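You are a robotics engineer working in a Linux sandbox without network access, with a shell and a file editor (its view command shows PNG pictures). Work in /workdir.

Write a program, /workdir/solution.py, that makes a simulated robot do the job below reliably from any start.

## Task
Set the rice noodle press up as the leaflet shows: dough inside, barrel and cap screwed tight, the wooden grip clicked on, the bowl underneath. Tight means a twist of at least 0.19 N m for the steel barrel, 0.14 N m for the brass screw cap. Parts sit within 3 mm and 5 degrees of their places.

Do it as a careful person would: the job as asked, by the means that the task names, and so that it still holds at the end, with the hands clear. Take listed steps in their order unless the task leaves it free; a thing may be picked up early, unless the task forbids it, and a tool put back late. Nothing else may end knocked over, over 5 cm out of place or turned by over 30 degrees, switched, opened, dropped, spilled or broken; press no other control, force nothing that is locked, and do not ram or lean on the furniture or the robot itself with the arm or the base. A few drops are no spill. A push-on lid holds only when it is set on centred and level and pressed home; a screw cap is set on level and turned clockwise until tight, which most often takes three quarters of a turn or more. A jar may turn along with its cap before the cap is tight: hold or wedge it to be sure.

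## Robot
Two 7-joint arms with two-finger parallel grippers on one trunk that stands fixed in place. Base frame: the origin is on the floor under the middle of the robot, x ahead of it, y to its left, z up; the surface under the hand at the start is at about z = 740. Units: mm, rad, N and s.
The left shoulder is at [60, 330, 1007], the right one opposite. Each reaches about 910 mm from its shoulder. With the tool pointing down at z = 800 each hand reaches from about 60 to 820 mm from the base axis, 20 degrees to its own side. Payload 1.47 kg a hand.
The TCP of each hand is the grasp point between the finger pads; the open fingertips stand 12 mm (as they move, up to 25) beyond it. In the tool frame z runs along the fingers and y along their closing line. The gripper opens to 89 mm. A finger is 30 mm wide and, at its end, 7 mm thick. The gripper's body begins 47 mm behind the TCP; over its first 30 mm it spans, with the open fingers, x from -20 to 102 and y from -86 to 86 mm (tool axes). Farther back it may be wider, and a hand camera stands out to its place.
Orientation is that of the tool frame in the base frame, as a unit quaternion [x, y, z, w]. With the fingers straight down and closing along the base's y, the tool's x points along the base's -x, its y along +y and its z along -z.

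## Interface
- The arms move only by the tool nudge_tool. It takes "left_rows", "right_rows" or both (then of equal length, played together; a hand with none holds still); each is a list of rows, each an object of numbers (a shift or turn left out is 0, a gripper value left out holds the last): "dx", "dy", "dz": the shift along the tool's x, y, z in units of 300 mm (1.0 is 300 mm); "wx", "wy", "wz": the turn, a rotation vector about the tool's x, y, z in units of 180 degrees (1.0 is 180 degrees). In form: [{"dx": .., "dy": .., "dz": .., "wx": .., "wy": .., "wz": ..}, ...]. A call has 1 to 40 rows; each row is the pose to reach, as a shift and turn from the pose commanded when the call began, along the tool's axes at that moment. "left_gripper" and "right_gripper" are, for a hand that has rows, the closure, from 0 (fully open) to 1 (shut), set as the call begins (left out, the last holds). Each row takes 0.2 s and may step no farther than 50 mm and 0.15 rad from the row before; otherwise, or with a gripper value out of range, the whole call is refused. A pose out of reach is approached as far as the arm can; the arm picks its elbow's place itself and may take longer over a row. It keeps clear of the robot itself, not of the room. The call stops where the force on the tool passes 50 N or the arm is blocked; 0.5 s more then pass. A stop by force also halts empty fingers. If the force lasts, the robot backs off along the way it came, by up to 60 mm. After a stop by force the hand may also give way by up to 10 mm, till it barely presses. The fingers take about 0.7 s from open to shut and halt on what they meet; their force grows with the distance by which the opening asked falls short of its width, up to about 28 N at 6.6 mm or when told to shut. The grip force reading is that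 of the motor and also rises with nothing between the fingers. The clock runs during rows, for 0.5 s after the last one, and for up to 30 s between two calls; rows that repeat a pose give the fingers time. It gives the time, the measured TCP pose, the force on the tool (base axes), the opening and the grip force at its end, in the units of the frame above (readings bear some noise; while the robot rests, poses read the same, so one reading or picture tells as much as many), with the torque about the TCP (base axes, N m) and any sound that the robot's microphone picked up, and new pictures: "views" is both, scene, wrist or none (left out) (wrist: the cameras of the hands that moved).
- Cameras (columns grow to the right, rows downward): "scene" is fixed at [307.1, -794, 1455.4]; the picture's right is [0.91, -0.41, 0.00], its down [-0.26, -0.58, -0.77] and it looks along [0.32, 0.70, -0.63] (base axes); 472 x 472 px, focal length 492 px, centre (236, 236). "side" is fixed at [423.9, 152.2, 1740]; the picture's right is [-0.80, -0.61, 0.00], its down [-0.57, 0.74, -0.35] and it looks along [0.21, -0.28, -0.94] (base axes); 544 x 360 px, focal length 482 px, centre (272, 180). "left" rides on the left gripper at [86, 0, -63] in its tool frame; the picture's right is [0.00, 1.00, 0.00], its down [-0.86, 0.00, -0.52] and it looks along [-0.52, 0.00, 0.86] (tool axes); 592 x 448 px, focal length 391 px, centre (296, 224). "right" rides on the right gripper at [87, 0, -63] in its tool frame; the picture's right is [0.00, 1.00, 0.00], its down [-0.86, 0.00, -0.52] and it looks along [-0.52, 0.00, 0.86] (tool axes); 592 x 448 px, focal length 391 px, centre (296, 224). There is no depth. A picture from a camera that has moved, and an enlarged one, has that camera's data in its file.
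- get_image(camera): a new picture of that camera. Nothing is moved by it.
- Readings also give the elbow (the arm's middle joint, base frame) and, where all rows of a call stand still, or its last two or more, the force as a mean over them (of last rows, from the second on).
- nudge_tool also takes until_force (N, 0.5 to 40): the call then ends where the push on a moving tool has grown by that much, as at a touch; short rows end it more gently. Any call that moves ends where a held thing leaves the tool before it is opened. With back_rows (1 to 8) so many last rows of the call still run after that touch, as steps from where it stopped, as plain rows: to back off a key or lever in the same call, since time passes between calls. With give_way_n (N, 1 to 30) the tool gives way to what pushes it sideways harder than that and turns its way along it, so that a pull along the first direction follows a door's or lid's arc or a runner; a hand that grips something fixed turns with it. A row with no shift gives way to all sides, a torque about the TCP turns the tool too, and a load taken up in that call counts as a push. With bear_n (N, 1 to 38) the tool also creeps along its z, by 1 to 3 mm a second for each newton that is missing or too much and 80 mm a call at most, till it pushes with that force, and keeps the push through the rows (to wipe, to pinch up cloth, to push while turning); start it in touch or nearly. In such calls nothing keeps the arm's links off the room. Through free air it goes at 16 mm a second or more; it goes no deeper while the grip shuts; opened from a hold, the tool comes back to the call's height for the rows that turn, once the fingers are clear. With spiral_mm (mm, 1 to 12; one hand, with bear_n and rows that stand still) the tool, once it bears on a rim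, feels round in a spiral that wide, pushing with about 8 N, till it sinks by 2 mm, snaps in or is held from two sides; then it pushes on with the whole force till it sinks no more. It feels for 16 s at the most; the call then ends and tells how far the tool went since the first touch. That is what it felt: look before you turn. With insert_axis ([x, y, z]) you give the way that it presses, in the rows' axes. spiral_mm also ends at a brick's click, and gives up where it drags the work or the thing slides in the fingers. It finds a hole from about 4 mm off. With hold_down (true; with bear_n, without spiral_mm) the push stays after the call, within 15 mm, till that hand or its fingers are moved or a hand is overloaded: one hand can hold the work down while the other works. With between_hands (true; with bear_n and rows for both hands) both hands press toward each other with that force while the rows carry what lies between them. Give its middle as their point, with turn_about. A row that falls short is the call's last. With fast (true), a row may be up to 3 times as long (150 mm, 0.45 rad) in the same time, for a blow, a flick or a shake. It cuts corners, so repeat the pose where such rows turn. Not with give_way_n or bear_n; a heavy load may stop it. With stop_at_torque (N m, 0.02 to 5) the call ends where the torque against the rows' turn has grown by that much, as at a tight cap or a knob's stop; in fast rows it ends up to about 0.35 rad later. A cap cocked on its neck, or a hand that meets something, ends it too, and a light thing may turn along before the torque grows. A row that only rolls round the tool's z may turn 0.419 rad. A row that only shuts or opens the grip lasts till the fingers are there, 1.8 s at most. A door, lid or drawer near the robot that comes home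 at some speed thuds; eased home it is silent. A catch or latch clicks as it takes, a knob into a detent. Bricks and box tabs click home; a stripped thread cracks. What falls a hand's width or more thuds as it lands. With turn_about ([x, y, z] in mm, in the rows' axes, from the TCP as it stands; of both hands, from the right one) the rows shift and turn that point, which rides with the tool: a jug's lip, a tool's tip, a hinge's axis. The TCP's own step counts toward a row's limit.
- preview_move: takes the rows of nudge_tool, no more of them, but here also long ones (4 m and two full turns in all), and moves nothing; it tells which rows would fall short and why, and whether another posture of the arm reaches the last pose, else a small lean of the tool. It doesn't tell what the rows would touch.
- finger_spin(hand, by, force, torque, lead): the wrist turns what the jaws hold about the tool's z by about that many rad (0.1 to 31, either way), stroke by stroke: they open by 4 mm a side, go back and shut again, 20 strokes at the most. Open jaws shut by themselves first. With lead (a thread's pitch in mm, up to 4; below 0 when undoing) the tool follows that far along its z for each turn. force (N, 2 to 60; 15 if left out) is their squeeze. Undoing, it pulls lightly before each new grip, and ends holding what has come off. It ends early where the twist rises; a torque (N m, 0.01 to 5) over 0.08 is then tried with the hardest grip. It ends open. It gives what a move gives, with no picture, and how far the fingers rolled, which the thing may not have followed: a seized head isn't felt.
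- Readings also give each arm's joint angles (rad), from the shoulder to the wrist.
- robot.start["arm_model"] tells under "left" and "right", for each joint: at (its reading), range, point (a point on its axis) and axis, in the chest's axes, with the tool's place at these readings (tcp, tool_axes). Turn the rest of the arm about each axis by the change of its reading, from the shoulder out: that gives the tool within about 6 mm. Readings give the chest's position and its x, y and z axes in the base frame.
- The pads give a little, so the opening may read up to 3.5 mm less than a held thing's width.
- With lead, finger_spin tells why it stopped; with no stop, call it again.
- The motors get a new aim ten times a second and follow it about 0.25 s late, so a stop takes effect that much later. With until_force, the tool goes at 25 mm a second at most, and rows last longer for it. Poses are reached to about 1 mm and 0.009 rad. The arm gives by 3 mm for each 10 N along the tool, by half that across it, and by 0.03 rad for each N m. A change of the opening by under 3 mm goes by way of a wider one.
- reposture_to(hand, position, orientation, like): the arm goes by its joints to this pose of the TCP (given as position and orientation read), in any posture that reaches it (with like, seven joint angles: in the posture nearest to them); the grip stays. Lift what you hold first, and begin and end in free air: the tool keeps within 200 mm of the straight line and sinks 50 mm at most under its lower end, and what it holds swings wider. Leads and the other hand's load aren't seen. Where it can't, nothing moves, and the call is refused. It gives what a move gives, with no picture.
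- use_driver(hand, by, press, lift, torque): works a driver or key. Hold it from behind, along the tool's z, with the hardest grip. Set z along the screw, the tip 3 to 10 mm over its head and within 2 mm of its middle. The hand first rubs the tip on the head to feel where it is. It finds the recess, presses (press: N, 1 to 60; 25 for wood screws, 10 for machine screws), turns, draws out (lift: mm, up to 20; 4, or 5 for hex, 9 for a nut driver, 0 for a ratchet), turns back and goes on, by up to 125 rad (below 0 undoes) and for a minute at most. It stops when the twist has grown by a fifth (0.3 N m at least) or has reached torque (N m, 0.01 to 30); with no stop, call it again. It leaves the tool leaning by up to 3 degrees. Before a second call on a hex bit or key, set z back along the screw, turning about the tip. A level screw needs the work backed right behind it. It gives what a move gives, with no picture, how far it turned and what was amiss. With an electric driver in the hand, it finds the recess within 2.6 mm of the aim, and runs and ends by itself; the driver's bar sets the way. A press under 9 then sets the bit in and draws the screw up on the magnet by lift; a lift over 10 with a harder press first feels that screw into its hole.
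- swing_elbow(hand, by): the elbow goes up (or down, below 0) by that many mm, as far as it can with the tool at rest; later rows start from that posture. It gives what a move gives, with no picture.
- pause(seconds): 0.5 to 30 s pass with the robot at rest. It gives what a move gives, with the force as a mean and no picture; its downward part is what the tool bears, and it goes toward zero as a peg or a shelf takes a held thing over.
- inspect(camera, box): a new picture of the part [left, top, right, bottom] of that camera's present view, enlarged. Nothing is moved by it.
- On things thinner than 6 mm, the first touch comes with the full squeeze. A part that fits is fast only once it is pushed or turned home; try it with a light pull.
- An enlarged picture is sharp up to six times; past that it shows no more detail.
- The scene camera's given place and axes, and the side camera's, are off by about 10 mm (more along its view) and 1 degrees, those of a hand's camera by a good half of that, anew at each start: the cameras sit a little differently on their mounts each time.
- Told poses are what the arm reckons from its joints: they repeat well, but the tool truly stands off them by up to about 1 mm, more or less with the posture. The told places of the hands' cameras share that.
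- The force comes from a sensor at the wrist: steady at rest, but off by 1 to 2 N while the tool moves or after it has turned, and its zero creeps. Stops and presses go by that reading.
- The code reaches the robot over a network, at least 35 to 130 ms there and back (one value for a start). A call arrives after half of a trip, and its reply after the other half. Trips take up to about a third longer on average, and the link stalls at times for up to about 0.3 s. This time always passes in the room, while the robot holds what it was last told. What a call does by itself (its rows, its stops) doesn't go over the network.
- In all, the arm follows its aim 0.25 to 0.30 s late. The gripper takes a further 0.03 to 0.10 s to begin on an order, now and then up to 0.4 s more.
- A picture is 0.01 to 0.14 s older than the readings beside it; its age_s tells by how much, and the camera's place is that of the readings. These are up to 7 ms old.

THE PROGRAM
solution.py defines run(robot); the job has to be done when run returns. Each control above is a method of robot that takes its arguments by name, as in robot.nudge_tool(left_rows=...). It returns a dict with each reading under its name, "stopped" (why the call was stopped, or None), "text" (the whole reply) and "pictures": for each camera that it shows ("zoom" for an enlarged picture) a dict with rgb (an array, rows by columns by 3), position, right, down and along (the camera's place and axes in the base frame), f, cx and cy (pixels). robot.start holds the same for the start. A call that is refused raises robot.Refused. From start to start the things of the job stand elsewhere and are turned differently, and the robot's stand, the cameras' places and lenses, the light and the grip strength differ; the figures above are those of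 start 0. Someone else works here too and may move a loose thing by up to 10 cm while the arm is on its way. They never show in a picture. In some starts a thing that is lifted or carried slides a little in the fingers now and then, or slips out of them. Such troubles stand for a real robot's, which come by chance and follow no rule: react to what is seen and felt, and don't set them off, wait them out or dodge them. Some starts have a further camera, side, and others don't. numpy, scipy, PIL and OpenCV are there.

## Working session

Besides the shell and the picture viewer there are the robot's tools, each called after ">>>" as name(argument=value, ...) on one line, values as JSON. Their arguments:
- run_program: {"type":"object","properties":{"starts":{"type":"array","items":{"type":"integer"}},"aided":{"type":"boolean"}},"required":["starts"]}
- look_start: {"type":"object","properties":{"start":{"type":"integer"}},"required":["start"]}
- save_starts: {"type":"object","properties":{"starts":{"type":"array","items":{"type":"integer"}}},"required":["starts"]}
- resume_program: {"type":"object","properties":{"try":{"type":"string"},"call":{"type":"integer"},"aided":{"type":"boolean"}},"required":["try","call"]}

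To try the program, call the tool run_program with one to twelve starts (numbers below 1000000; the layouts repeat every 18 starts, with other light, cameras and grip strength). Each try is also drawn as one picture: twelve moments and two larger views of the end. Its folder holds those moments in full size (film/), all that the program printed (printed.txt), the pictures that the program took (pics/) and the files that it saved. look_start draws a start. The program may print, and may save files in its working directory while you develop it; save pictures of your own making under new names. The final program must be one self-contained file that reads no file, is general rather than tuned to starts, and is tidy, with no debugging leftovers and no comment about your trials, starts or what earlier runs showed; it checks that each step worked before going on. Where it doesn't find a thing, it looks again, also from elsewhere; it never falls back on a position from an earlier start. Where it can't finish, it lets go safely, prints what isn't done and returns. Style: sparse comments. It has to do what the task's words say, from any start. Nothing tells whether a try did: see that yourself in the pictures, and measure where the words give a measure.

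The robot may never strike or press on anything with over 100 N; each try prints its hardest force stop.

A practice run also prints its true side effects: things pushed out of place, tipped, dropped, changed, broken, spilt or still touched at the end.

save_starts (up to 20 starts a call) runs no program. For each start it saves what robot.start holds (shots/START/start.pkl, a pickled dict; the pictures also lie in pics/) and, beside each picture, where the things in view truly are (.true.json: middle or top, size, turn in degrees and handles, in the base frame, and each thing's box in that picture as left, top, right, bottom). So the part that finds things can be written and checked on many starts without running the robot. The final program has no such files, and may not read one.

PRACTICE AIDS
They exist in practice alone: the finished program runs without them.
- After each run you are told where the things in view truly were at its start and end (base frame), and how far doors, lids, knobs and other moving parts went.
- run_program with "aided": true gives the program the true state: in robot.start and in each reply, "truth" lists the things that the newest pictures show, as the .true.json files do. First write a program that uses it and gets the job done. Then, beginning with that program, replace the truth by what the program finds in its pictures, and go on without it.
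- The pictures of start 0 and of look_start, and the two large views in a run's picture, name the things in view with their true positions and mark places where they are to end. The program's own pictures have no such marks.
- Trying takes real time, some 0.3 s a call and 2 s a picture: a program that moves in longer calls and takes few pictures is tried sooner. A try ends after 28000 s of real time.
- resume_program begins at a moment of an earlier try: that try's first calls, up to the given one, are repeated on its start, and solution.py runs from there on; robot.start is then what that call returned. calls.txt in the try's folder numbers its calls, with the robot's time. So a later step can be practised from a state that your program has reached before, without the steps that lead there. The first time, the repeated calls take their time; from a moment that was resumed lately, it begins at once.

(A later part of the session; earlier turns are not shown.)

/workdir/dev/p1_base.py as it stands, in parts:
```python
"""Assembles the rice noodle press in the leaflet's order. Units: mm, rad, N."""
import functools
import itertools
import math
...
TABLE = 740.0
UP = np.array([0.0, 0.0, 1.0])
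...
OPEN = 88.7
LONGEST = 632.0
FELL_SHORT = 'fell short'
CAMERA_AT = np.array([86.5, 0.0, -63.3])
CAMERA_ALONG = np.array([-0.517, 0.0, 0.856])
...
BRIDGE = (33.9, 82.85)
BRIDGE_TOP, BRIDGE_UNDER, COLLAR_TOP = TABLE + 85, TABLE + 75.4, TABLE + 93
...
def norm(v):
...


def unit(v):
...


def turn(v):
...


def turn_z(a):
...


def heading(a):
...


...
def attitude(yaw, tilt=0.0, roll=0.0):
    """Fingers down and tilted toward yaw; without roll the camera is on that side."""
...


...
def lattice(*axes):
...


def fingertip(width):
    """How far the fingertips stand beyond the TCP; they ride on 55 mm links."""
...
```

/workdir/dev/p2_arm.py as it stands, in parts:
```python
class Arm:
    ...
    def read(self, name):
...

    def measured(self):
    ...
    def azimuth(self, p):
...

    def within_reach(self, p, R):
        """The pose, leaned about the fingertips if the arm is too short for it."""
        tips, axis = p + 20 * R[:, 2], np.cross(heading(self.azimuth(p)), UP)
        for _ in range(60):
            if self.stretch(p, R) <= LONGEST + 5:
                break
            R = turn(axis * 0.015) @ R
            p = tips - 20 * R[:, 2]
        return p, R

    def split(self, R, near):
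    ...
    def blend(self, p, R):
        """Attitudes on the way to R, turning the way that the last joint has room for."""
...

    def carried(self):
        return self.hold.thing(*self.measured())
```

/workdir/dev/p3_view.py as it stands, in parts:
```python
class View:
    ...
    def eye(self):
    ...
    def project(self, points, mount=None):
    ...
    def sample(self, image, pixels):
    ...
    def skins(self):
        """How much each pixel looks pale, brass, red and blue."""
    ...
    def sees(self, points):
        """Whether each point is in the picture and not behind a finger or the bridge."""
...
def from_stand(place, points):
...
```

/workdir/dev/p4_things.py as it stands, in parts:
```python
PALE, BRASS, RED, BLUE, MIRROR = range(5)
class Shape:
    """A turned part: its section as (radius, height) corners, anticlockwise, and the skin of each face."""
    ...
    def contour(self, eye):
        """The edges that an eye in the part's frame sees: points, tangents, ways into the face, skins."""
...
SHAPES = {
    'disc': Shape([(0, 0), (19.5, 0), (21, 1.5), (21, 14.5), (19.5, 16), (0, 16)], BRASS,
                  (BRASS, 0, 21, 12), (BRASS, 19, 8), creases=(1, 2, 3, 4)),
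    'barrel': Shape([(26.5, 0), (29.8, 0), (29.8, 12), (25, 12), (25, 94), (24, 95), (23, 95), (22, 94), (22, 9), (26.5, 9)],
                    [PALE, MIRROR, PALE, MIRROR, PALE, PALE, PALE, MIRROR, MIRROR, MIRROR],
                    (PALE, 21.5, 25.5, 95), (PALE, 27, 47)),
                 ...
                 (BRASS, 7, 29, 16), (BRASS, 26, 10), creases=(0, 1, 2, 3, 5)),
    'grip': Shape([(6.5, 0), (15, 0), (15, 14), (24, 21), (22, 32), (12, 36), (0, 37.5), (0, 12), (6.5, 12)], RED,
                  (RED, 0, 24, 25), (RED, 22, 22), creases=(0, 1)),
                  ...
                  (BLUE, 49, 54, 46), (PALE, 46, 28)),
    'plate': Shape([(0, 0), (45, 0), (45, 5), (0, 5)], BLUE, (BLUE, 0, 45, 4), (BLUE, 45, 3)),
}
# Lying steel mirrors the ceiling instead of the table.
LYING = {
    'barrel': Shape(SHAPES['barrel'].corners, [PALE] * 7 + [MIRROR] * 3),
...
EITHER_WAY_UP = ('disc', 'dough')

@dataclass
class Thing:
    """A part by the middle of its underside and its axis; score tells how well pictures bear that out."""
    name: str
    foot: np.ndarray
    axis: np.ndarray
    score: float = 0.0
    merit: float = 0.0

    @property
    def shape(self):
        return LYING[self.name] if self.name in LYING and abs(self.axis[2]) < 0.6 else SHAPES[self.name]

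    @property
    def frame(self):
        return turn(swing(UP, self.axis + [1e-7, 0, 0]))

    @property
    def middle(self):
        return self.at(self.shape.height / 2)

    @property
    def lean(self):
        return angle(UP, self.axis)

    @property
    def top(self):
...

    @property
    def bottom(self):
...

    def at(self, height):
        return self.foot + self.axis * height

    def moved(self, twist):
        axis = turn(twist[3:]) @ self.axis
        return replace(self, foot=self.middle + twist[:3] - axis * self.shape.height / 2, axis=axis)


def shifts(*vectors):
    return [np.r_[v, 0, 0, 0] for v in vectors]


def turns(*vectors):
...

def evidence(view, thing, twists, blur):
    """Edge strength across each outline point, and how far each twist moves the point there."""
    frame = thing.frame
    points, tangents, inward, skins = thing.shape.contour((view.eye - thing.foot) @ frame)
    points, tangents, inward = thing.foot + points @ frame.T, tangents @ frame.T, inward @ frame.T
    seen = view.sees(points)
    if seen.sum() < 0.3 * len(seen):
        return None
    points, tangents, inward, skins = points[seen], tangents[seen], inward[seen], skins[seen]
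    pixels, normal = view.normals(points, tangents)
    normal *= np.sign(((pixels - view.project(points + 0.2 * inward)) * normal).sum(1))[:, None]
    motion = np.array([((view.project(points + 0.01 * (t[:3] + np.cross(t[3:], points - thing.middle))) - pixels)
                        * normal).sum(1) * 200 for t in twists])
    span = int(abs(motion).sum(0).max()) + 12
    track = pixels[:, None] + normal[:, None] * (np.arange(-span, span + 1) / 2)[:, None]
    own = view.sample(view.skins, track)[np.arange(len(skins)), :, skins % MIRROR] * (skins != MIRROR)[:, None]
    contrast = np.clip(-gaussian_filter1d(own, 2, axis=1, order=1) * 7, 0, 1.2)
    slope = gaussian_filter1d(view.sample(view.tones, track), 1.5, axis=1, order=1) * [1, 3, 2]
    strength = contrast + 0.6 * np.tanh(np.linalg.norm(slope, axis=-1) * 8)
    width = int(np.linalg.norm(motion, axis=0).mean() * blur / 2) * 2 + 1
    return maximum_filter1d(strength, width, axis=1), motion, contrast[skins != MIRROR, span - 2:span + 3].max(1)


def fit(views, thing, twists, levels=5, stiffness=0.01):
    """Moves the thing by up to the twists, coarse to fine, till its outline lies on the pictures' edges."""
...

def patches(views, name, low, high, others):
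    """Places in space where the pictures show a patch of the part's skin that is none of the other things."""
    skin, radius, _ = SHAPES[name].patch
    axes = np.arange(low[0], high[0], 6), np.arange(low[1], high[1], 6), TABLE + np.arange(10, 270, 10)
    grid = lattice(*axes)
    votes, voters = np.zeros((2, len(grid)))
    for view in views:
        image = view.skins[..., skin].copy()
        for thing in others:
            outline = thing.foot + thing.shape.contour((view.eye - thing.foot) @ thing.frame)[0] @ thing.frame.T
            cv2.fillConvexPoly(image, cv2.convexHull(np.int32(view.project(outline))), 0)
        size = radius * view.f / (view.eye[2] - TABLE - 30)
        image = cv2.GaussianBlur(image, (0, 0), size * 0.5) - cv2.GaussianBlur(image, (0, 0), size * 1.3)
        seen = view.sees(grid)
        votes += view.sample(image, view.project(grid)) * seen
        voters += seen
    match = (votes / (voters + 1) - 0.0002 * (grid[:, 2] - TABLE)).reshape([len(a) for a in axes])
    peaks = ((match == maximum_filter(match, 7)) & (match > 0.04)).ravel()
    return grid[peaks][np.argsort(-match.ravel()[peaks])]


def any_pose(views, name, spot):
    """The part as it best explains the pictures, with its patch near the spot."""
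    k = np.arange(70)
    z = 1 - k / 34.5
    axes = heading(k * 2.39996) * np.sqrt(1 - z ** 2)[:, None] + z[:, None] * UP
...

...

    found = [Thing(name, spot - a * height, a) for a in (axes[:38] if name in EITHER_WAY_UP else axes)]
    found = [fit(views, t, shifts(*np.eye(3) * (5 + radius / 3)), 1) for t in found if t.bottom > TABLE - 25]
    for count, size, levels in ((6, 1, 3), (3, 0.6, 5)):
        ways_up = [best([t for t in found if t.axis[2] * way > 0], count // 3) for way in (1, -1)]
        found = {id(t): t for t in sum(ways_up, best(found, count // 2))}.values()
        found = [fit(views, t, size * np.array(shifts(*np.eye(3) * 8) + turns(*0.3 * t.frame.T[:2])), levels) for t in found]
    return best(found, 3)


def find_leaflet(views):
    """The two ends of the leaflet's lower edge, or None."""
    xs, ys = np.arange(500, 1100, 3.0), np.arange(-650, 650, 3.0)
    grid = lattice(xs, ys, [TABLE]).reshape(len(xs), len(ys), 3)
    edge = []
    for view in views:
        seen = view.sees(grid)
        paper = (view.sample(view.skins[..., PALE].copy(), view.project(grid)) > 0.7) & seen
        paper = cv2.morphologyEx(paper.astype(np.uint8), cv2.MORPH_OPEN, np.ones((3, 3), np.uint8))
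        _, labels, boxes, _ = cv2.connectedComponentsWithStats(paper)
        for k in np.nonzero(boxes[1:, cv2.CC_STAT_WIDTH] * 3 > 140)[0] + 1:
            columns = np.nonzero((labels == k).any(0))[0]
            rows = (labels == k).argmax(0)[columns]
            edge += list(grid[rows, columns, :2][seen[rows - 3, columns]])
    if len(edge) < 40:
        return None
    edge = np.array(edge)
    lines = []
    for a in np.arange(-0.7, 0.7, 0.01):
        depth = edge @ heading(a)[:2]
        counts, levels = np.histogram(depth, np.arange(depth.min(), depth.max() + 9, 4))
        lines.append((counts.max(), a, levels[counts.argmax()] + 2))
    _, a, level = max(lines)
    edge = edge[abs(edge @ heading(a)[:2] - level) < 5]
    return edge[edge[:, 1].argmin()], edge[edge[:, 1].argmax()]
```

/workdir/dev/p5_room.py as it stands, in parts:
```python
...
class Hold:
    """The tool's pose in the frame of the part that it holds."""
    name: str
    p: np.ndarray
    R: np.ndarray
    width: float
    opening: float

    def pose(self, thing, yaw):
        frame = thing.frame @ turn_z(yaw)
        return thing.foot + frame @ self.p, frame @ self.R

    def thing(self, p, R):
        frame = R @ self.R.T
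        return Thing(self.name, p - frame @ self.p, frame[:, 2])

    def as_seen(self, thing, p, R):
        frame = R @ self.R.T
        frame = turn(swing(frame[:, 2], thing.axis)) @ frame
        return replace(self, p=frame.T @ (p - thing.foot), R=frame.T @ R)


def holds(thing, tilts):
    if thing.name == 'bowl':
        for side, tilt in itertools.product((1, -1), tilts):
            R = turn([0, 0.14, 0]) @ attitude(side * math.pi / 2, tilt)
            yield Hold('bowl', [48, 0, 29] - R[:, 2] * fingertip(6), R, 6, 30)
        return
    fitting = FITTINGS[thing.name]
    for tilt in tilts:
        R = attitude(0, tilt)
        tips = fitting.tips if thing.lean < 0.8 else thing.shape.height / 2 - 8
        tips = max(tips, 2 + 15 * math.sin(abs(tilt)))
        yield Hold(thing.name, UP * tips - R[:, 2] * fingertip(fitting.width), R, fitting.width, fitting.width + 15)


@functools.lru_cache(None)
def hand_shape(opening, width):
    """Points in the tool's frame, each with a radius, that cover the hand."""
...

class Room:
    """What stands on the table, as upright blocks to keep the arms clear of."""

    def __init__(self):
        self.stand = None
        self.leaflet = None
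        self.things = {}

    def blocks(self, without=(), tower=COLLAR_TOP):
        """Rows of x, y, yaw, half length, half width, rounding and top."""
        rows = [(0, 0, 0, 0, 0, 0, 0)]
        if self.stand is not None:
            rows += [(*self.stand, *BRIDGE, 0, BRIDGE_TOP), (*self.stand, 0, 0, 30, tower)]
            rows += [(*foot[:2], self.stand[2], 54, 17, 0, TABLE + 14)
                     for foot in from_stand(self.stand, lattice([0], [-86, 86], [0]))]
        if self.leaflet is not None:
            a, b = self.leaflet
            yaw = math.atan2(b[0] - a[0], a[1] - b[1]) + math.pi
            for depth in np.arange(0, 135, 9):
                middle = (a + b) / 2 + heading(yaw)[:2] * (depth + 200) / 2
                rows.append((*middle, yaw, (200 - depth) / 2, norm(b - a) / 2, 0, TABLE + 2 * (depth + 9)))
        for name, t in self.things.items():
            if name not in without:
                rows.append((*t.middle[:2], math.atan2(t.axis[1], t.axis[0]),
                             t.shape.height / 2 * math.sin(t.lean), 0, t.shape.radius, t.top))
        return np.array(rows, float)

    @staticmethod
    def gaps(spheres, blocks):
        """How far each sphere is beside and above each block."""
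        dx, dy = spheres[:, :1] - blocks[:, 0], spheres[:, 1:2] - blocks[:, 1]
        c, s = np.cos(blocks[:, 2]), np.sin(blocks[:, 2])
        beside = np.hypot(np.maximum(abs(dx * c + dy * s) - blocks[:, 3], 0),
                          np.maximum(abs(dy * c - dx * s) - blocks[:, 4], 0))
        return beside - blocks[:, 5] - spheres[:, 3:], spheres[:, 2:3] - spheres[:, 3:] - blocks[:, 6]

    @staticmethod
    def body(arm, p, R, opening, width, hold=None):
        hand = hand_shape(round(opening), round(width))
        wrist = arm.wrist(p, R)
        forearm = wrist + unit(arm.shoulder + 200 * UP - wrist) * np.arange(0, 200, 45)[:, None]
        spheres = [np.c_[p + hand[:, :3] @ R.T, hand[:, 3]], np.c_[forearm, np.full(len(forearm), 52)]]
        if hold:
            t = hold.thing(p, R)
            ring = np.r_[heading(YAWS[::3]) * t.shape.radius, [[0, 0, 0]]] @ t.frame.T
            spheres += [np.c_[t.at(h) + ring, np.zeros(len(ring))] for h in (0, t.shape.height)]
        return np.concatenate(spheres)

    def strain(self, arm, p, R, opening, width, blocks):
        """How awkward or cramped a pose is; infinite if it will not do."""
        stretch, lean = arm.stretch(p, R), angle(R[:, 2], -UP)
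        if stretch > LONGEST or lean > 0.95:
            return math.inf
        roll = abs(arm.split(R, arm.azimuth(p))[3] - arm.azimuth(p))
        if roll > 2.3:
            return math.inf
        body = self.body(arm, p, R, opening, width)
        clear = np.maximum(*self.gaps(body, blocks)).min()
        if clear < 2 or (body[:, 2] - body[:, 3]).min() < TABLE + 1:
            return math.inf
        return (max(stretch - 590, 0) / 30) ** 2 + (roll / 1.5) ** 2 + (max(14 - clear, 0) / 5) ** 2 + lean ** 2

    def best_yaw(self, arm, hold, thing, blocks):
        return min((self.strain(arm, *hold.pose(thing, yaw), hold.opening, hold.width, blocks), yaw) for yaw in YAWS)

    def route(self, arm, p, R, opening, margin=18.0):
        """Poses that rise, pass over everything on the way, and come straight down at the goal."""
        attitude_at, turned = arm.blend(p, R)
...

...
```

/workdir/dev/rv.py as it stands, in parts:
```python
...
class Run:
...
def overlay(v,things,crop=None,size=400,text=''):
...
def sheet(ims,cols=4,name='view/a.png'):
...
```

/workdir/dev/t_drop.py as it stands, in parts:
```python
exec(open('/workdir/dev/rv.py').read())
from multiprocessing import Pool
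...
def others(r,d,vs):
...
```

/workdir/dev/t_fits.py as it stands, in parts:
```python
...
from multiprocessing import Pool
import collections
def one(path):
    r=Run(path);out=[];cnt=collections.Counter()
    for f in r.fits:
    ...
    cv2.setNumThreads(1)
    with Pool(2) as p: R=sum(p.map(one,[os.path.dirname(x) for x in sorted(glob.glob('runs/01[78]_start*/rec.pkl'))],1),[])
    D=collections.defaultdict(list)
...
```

View /workdir/view/a.png

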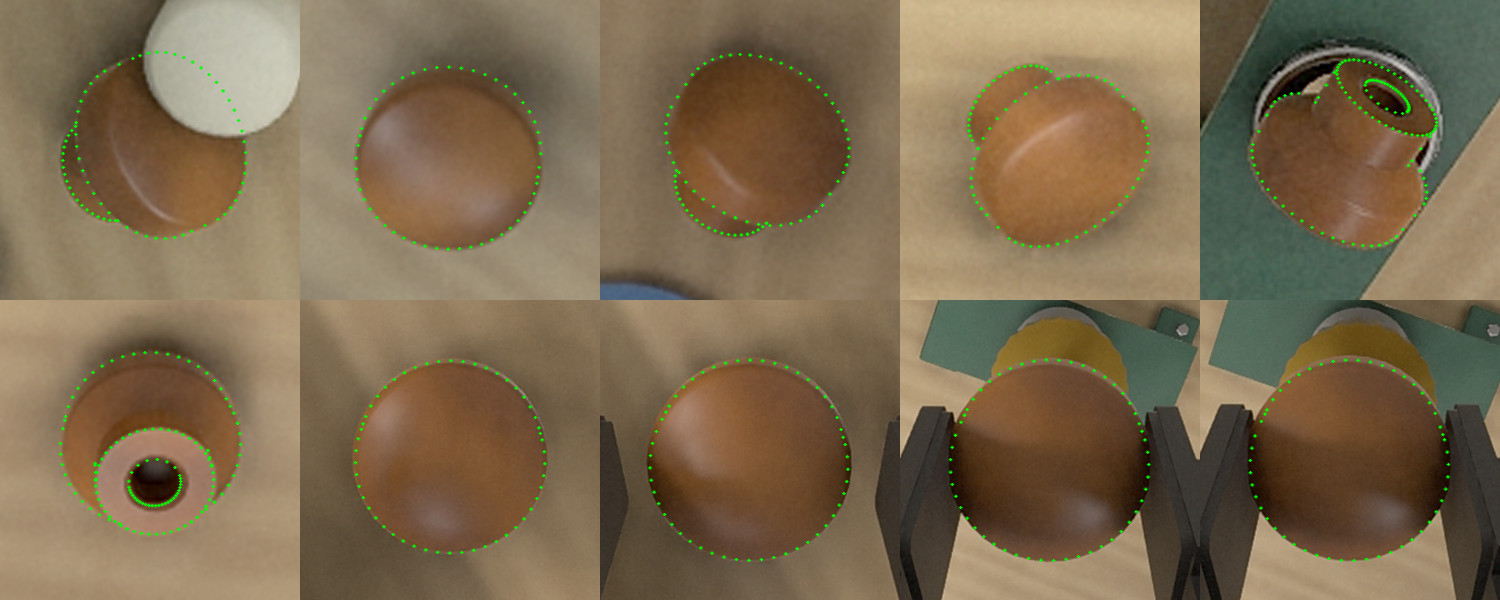

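```bash
cd /workdir && python3 - <<'E'
s=open('dev/p1_base.py').read()
s=s.replace("LONGEST = 632.0\n","LONGEST = 632.0\nMOST_LEAN = 1.1\n")
s=s.replace("import functools\n","import collections\nimport functools\n")
open('dev/p1_base.py','w').write(s)

s=open('dev/p2_arm.py').read()
s=s.replace('''    def within_reach(self, p, R):''','''    def effort(self, p, R):
        """How awkward the pose is for the arm; infinite if it will not do."""
        lean = math.acos(min(-R[2, 2], 1))
        if lean > MOST_LEAN:
            return math.inf
        wrist = self.wrist(p, R)
        stretch, roll = norm(wrist - self.shoulder), abs(self.split(R, self.azimuth(p))[3] - self.azimuth(p))
        if not 290 < stretch < LONGEST or wrist[0] < 190 or roll > 2.3:
            return math.inf
        return (max(stretch - 590, 0) / 30) ** 2 + (roll / 1.5) ** 2 + lean ** 2

    def within_reach(self, p, R):''')
s=s.replace('''    def carried(self):
        return self.hold.thing(*self.measured())''','''    def carried(self):
        return self.hold.thing(*self.measured())

    def holds_fast(self):
        return abs(self.opening - self.hold.width) < 5''')
open('dev/p2_arm.py','w').write(s)

s=open('dev/p4_things.py').read()
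s=s.replace("[(6.5, 0), (15, 0), (15, 14), (24, 21), (22, 32), (12, 36), (0, 37.5), (0, 12), (6.5, 12)]","[(7.5, 0), (15, 0), (15, 13), (24, 19.5), (23.3, 31), (12.5, 37), (0, 38), (0, 12), (7.5, 12)]")
s=s.replace("""(BLUE, 45, 3)),
""","""(BLUE, 45, 3)),
    'collar': Shape([(0, 0), (28, 0), (28, 8), (0, 8)], PALE),
    'rod': Shape([(0, 0), (6, 0), (6, 38), (4.5, 40), (0, 40)], [MIRROR, MIRROR, PALE, PALE, MIRROR]),
""")
s=s.replace('''    def at(self, height):
        return self.foot + self.axis * height
''','''    @property
    def standing(self):
        """Whether it is upright on the table, or on the plate."""
        return self.lean < 0.01 and self.foot[2] < TABLE + 7

    def at(self, height):
        return self.foot + self.axis * height

    def extent(self, direction):
        """How far it reaches from its middle in that direction."""
        along = self.axis @ direction
        return (self.shape.corners @ [norm(self.axis - along * direction), along]).max() - along * self.shape.height / 2

    def outline(self, view):
        return self.foot + self.shape.contour((view.eye - self.foot) @ self.frame)[0] @ self.frame.T

    def shown_by(self, view):
        return view.sees(self.outline(view)).mean() > 0.5
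''')
s=s.replace("return self.foot[2] + (self.shape.corners @ [math.sin(self.lean), self.axis[2]]).max()","return self.middle[2] + self.extent(UP)")
s=s.replace("return self.foot[2] + (self.shape.corners @ [-math.sin(self.lean), self.axis[2]]).min()","return self.middle[2] - self.extent(-UP)")
s=s.replace('''def shifts(*vectors):''','''def resting(name, spot, axis):
    """The part with that axis on the table, its middle over the spot."""
    thing = Thing(name, spot - axis * SHAPES[name].height / 2, axis)
    return replace(thing, foot=thing.foot + UP * (TABLE - thing.bottom))


def shifts(*vectors):''')
s=s.replace('''def evidence(''','''def shifting(reach):
    return shifts(*np.eye(3) * reach)


def evidence(''')
a=s.index("def patches(");b=s.index("def find_leaflet")
s=s[:a]+'''def patches(views, name, low, high, others):
    """Places in space where the pictures show a patch of the part's skin that is none of the other things."""
    skin, radius, _ = SHAPES[name].patch
    axes = np.arange(low[0], high[0], 6), np.arange(low[1], high[1], 6), TABLE + np.arange(10, 270, 10)
    grid = lattice(*axes)
    votes, voters = np.zeros((2, len(grid)))
    for view in views:
        image = view.skins[..., skin].copy()
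        for outline in others(view, skin):
            cv2.fillConvexPoly(image, cv2.convexHull(np.int32(view.project(outline).clip(-9999, 9999))), 0)
        size = radius * view.f / (view.eye[2] - TABLE - 30)
        image = cv2.GaussianBlur(image, (0, 0), size * 0.5) - cv2.GaussianBlur(image, (0, 0), size * 1.3)
        near = np.nonzero(view.inside(view.project(grid)))[0]
        seen = near[view.sees(grid[near])]
        if len(seen):
            votes[seen] += view.sample(image, view.project(grid[seen]))
            voters[seen] += 1
    match = (votes / (voters + 1) - 0.0002 * (grid[:, 2] - TABLE)).reshape([len(a) for a in axes])
    peaks = ((match == maximum_filter(match, 7)) & (match > 0.04)).ravel()
    return list(grid[peaks][np.argsort(-match.ravel()[peaks])])


def any_pose(views, name, spot):
    """The part as it best explains the pictures, with its patch near the spot."""
    k = np.arange(38 if name in EITHER_WAY_UP else 70)
    z = 1 - k / 34.5
    axes = heading(k * 2.39996) * np.sqrt(1 - z ** 2)[:, None] + z[:, None] * UP
    _, radius, height = SHAPES[name].patch

    def best(things, count):
        return sorted(things, key=lambda t: (t.bottom < TABLE - 12, -t.merit))[:count]

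    found = [fit(views, Thing(name, spot - a * height, a), shifting(5 + radius / 3), 1) for a in axes]
    for count, size, levels in ((3, 8, 3), (1, 5, 5)):
        found = [t for way in (1, -1) for t in best([t for t in found if (t.axis[2] > 0) == (way > 0)], count)]
        found = [fit(views, t, shifting(size) + turns(*t.frame.T[:2] * size / 27), levels) for t in found]
    thing = best(found, 1)[0]
    if name in EITHER_WAY_UP and thing.axis[2] < 0:
        thing = thing.reversed()
    if thing.lean < 0.2:
        upright = fit(views, replace(thing, foot=thing.middle - UP * thing.shape.height / 2, axis=UP), shifting(3))
        if thing.lean < 0.07 or upright.merit > 0.92 * thing.merit:
            return upright
    return thing


'''+s[b:]
s=s.replace('''    def moved(self, twist):''','''    def reversed(self):
        return replace(self, foot=self.at(self.shape.height), axis=-self.axis)

    def moved(self, twist):''')
open('dev/p4_things.py','w').write(s)

s=open('dev/p5_room.py').read()
a=s.index("@dataclass\nclass Fitting");b=s.index("@dataclass\nclass Hold")
s='''@dataclass
class Fitting:
    """How a part is held, and the heights of its underside at the press.

    Held from above, the fingertips are at the height tips over its underside. Held aslant, the pads
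    are at its waist; the second waist is for fingers that come from its underside.
    """
    width: float
    tips: float
    waists: tuple
    entry: float
    seat: float
    rim: float = 0.0
    twist: float = 0.0
    lying: float = math.pi / 2


FITTINGS = {
    'disc': Fitting(42, 5.5, (10.5,), entry=COLLAR_TOP, seat=BRIDGE_TOP, rim=COLLAR_TOP),
    'barrel': Fitting(50, 62, (60, 38), entry=BRIDGE_TOP + 16, seat=BRIDGE_TOP + 7, twist=0.40, lying=1.62),
    'dough': Fitting(36, 28, (26,), entry=BRIDGE_TOP + 96, seat=BRIDGE_TOP + 16, rim=BRIDGE_TOP + 96),
    'plunger': Fitting(12, 50, (30,), entry=BRIDGE_TOP + 96, seat=BRIDGE_TOP + 61, lying=1.78),
    'cap': Fitting(58, 4, (11, 9), entry=BRIDGE_TOP + 146, seat=BRIDGE_TOP + 90, twist=0.30),
    'grip': Fitting(48, 17, (23, 24), entry=BRIDGE_TOP + 146, seat=BRIDGE_TOP + 134),
}
PITCH, THREAD = 3.0, 6.0
FINE_TILTS = (0.0, 0.08, 0.16, 0.24, 0.32, 0.4)
WIDE_TILTS = (0.0, 0.12, 0.18) + tuple(way * t for way in (1, -1) for t in np.arange(0.24, 3.15, 0.12))
YAWS = np.linspace(-math.pi, math.pi, 36, endpoint=False)


'''+s[b:]
s=s.replace('''    opening: float

    def pose''','''    opening: float
    risk: float = 0.0

    def pose''')
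a=s.index("def holds(");b=s.index("@functools.lru_cache")
s=s[:a]+'''def holds(name, tilts, spare=15):
    """Ways to hold the part, with the fingers tilted by so much against its axis."""
    if name == 'bowl':
        for side, tilt, flare in itertools.product((1, -1), tilts, (0.14, 0.5)):
            R = turn([0, flare, 0]) @ attitude(side * math.pi / 2, tilt)
            if abs(tilt) < 0.55:
                yield Hold(name, [50 - 14 * flare, 0, 29] - R[:, 2] * fingertip(6), R, 6, 15 + spare, 4 * flare)
        return
    fitting = FITTINGS[name]
    for tilt in tilts:
        R, waists = attitude(0, tilt), fitting.waists[int(abs(tilt) > 1.95):]
        if abs(tilt) < 0.45:
            places = [(UP * max(fitting.tips, 2 + 15 * math.sin(abs(tilt))), 0)]
        else:
            corner = np.clip(1.3 * math.sin(2 * tilt), -1, 1) * R[:, 0]
            places = [(UP * waist + inset * R[:, 2] + (15 - inset) * corner, risk)
                      for waist in waists[:1] for inset, risk in ((11, 0.5), (6, 1.5))]
        for tips, risk in places:
            yield Hold(name, tips - R[:, 2] * fingertip(fitting.width), R, fitting.width, fitting.width + spare, risk)


'''+s[b:]
a=s.index("class Room")
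s=s[:a]+'''class Room:
    """What stands on the table, as upright blocks to keep the arms clear of."""

    def __init__(self):
        self.stand = None
        self.leaflet = None
        self.things = {}
        self.failed = []

    def blocks(self, without=(), tower=COLLAR_TOP):
        """Rows of x, y, yaw, half length, half width, rounding, top and underside."""
        rows = [(0,) * 8]
        if self.stand is not None:
            rows += [(*self.stand, *BRIDGE, 0, BRIDGE_TOP, BRIDGE_UNDER), (*self.stand, 0, 0, 30, tower, BRIDGE_UNDER)]
            for x, y, *size in ((0, 77, 34, 7, 0, BRIDGE_TOP), (0, 86, 54, 17, 0, TABLE + 9),
                                (44, 88, 0, 0, 8, TABLE + 14), (-44, 88, 0, 0, 8, TABLE + 14)):
                rows += [(*at[:2], self.stand[2], *size, 0) for at in from_stand(self.stand, lattice([x], [y, -y], [0]))]
        if self.leaflet is not None:
            a, b = self.leaflet
            yaw = math.atan2(b[0] - a[0], a[1] - b[1]) + math.pi
            for depth in np.arange(0, 135, 9):
                middle = (a + b) / 2 + heading(yaw)[:2] * (depth + 200) / 2
                rows.append((*middle, yaw, (200 - depth) / 2, norm(b - a) / 2, 0, TABLE + 2 * (depth + 9), 0))
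        for name, t in self.things.items():
            if name not in without:
                rounding = t.shape.radius * abs(t.axis[2])
                rows.append((*t.middle[:2], math.atan2(t.axis[1], t.axis[0]), t.shape.height / 2 * math.sin(t.lean),
                             t.shape.radius - rounding, rounding, t.top, t.bottom))
        return np.array(rows, float)

    def outlines(self, without, view, skin):
        """Outlines of the known things that have that skin."""
        known = [t for name, t in self.things.items() if name != without]
        known.append(Thing('collar', np.r_[self.stand[:2], BRIDGE_TOP], UP))
        found = [t.outline(view) for t in known if skin in t.shape.skins]
        if self.leaflet is not None:
            edge = np.c_[self.leaflet, [TABLE, TABLE]]
            found.append(np.r_[edge - [4, 0, 0], edge + [135, 0, 270]])
        return found

    @staticmethod
    def gaps(spheres, blocks):
        """How far each sphere is beside, above and below each block."""
        dx, dy = spheres[:, :1] - blocks[:, 0], spheres[:, 1:2] - blocks[:, 1]
        c, s = np.cos(blocks[:, 2]), np.sin(blocks[:, 2])
        beside = np.hypot(np.maximum(abs(dx * c + dy * s) - blocks[:, 3], 0),
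                          np.maximum(abs(dy * c - dx * s) - blocks[:, 4], 0))
        z, radius = spheres[:, 2:3], spheres[:, 3:]
        return beside - blocks[:, 5] - radius, z - radius - blocks[:, 6], blocks[:, 7] - z - radius

    @staticmethod
    def body(arm, p, R, opening, width, hold=None):
        hand = hand_shape(round(opening), round(width))
        wrist = arm.wrist(p, R)
        forearm = wrist + unit(arm.shoulder + 200 * UP - wrist) * np.arange(0, 200, 45)[:, None]
        spheres = [np.c_[p + hand[:, :3] @ R.T, hand[:, 3]], np.c_[forearm, np.full(len(forearm), 56)]]
        if hold:
            t = hold.thing(p, R)
            ring = np.r_[heading(YAWS[::3]) * t.shape.radius, [[0, 0, 0]]] @ t.frame.T
            spheres += [np.c_[t.at(h) + ring, np.zeros(len(ring))] for h in (0, t.shape.height)]
        return np.concatenate(spheres)

    def clearance(self, body, blocks, underneath=False):
        if (body[:, 2] - body[:, 3]).min() < TABLE + 1:
            return 0.0
        return np.max(self.gaps(body, blocks)[:3 if underneath else 2], 0).min()

    def strain(self, arm, p, R, hold, blocks, underneath=False):
        """How awkward or cramped a pose is; infinite if it will not do."""
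        effort = arm.effort(p, R)
        if effort == math.inf:
            return effort
        clear = self.clearance(self.body(arm, p, R, hold.opening, hold.width), blocks, underneath)
        if clear < 2:
            return math.inf
        again = sum(a is arm and norm(p - q) < 12 and np.trace(R.T @ S) > 2.9 for a, q, S in self.failed)
        return effort + (max(14 - clear, 0) / 5) ** 2 + 10 * again

    def way_out(self, thing, R):
        """The level shift that takes the thing from under the bridge."""
        across = heading(self.stand[2])
        x, y, _ = turn_z(-self.stand[2]) @ (thing.middle - [*self.stand[:2], 0])
        side = -np.sign(R[:, 2] @ across) if abs(R[:, 2] @ across) > 0.6 else np.sign(x)
        overlap = BRIDGE[0] + 3 + thing.extent(-np.sign(x) * across) - abs(x)
        if overlap < 0 or abs(y) > BRIDGE[1] or thing.bottom > BRIDGE_UNDER - 30:
            return np.zeros(3)
        return side * across * (BRIDGE[0] + 6 + thing.extent(-side * across) - side * x)

    def best_yaw(self, arm, hold, thing, blocks):
        options = [(math.inf, 0.0)]
        frame = thing.frame
        for yaw in YAWS + math.atan2(thing.axis[1], thing.axis[0]):
            if -(frame @ turn_z(yaw) @ hold.R)[2, 2] > math.cos(MOST_LEAN):
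                p, R = hold.pose(thing, yaw)
                out = self.way_out(thing, R) if arm.effort(p, R) < math.inf else None
                if out is not None:
                    inside = self.strain(arm, p, R, hold, blocks, True) if out.any() else 0
                    options.append((inside + self.strain(arm, p + out, R, hold, blocks), yaw))
        return min(options)

    def route(self, arm, p, R, opening, margin=18.0):
        """Poses that rise, pass over everything on the way, and come straight down at the goal.

        With a load the way may bend, if that keeps it lower.
        """
        attitude_at, turned = arm.blend(p, R)
        way = (p - arm.p) * [1, 1, 0]
        shares = np.linspace(0, 1, 2 + int(max(norm(way) / 20, turned / 0.1)))[:, None]
        attitudes = [attitude_at(s) for s in shares[:, 0]]
        blocks = self.blocks([arm.hold.name] if arm.hold else [])
        floor = TABLE + (25 if arm.hold else 110)
        options = []
        for bend in (0, 0.15, -0.15, 0.3, -0.3) if arm.hold else (0,):
            points = arm.p + shares * (p - arm.p) + bend * np.sin(math.pi * shares) * np.cross(UP, way)
            for _ in range(2):
                for point, attitude_there in zip(points, attitudes):
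                    body = self.body(arm, *arm.within_reach(point, attitude_there), opening, opening, arm.hold)
                    beside, above, _ = self.gaps(body, blocks)
                    point[2] += max(np.max(margin - above[beside < margin], initial=0), floor - body[:, 2].min())
                z = maximum_filter1d(points[:, 2], 3)
                points[:, 2] = np.minimum(np.maximum.accumulate(z), np.maximum.accumulate(z[::-1])[::-1])
            if not bend or all(arm.effort(*pose) < math.inf for pose in zip(points, attitudes)):
                options.append((points[:, 2].mean() + 40 * abs(bend), bend, points))
        return list(zip(min(options)[2], attitudes)) + [(p, R)]

    def free_spots(self, thing, arm):
        """Places on the table with room all round, within easy reach of the arm."""
        size = max(thing.shape.radius, thing.shape.height / 2 * (not thing.standing))
        spots = lattice(np.arange(440, 700, 20), np.arange(-440, 441, 20), [TABLE], [size])
        beside = self.gaps(spots, self.blocks([thing.name]))[0].min(1)
        reach = np.linalg.norm((spots[:, :3] - arm.shoulder)[:, :2], axis=1)
        cost = np.maximum(75 - beside, 0) * 8 + np.linalg.norm(spots[:, :3] - thing.foot, axis=1)
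        chosen = []
        for k in np.argsort(cost):
            if 380 < reach[k] < 620 and beside[k] > 25 and all(norm(spots[k, :3] - c) > 70 for c in chosen):
                chosen.append(spots[k, :3])
        return chosen[:6]
'''
open('dev/p5_room.py','w').write(s)
E
cat > /tmp/d.py <<'E'
exec(open('/workdir/dev/rv.py').read())
o={'plunger':[],'dough':[]};ims=[]
for path in [os.path.dirname(x) for x in sorted(glob.glob('runs/01[78]_start*/rec.pkl'))]:
    r=Run(path)
    for f in r.fits:
        if f['who']=='confirm' and f['name']=='plunger':
            v=r.view(f['views'][-1]);t=Thing('rod',np.r_[f['start'][0][:2],931],UP);s=fit([v],t,shifts(8*UP));b=fit([v],replace(t,foot=t.foot+[0,20,0]),shifts(8*UP))
            print(path,(s.foot-t.foot)[2],'%.2f %.1f | %.2f %.1f'%(s.score,s.merit,b.score,b.merit));ims.append(overlay(v,[s],crop=230,size=300))
sheet(ims,5)
# bolts and feet
r=Run('runs/017_start8');v=r.view(15);st=r.rec['views'][15]['stand'];print(st)
im=(255*(v.rgb/255)**.7).astype(np.uint8).copy()
R=Room();R.stand=st
for b in R.blocks()[1:]:
    a=np.linspace(0,6.28,90);c=np.c_[np.sign(np.cos(a))*b[3]+b[5]*np.cos(a),np.sign(np.sin(a))*b[4]+b[5]*np.sin(a),a*0+b[6]]
    cv2.polylines(im,[np.int32(v.project(from_stand(b[:3],c)))],True,(255,0,255),1)
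cv2.imwrite('view/b.png',cv2.resize(im[...,::-1],None,fx=2,fy=2))
E
OMP_NUM_THREADS=1 python3 /tmp/d.py && python3 -c "
import cv2,numpy as np
a=cv2.imread('/workdir/view/a.png');b=cv2.imread('/workdir/view/b.png');b=cv2.copyMakeBorder(b,0,0,0,a.shape[1]-b.shape[1],0)
cv2.imwrite('/workdir/view/a.png',np.vstack([a,b]))"
```

```text
runs/017_start10 -1.75 0.93 14.6 | 0.01 -2.8
runs/017_start11 -0.5 0.20 4.4 | 0.06 -1.8
runs/017_start2 0.0 0.65 7.3 | 0.06 -2.4
runs/017_start7 0.0 0.91 12.4 | 0.03 -4.1
runs/017_start9 -1.0 0.96 15.0 | 0.27 -3.6
runs/018_start13 -1.0 0.45 5.5 | 0.06 -3.4
runs/018_start16 -1.0 0.51 9.0 | 0.18 -1.6
runs/018_start17 -0.5 0.65 13.7 | 0.03 -3.8
runs/018_start6 0.25 0.88 13.9 | 0.07 -2.7
[649.583 300.239   0.   ]
```

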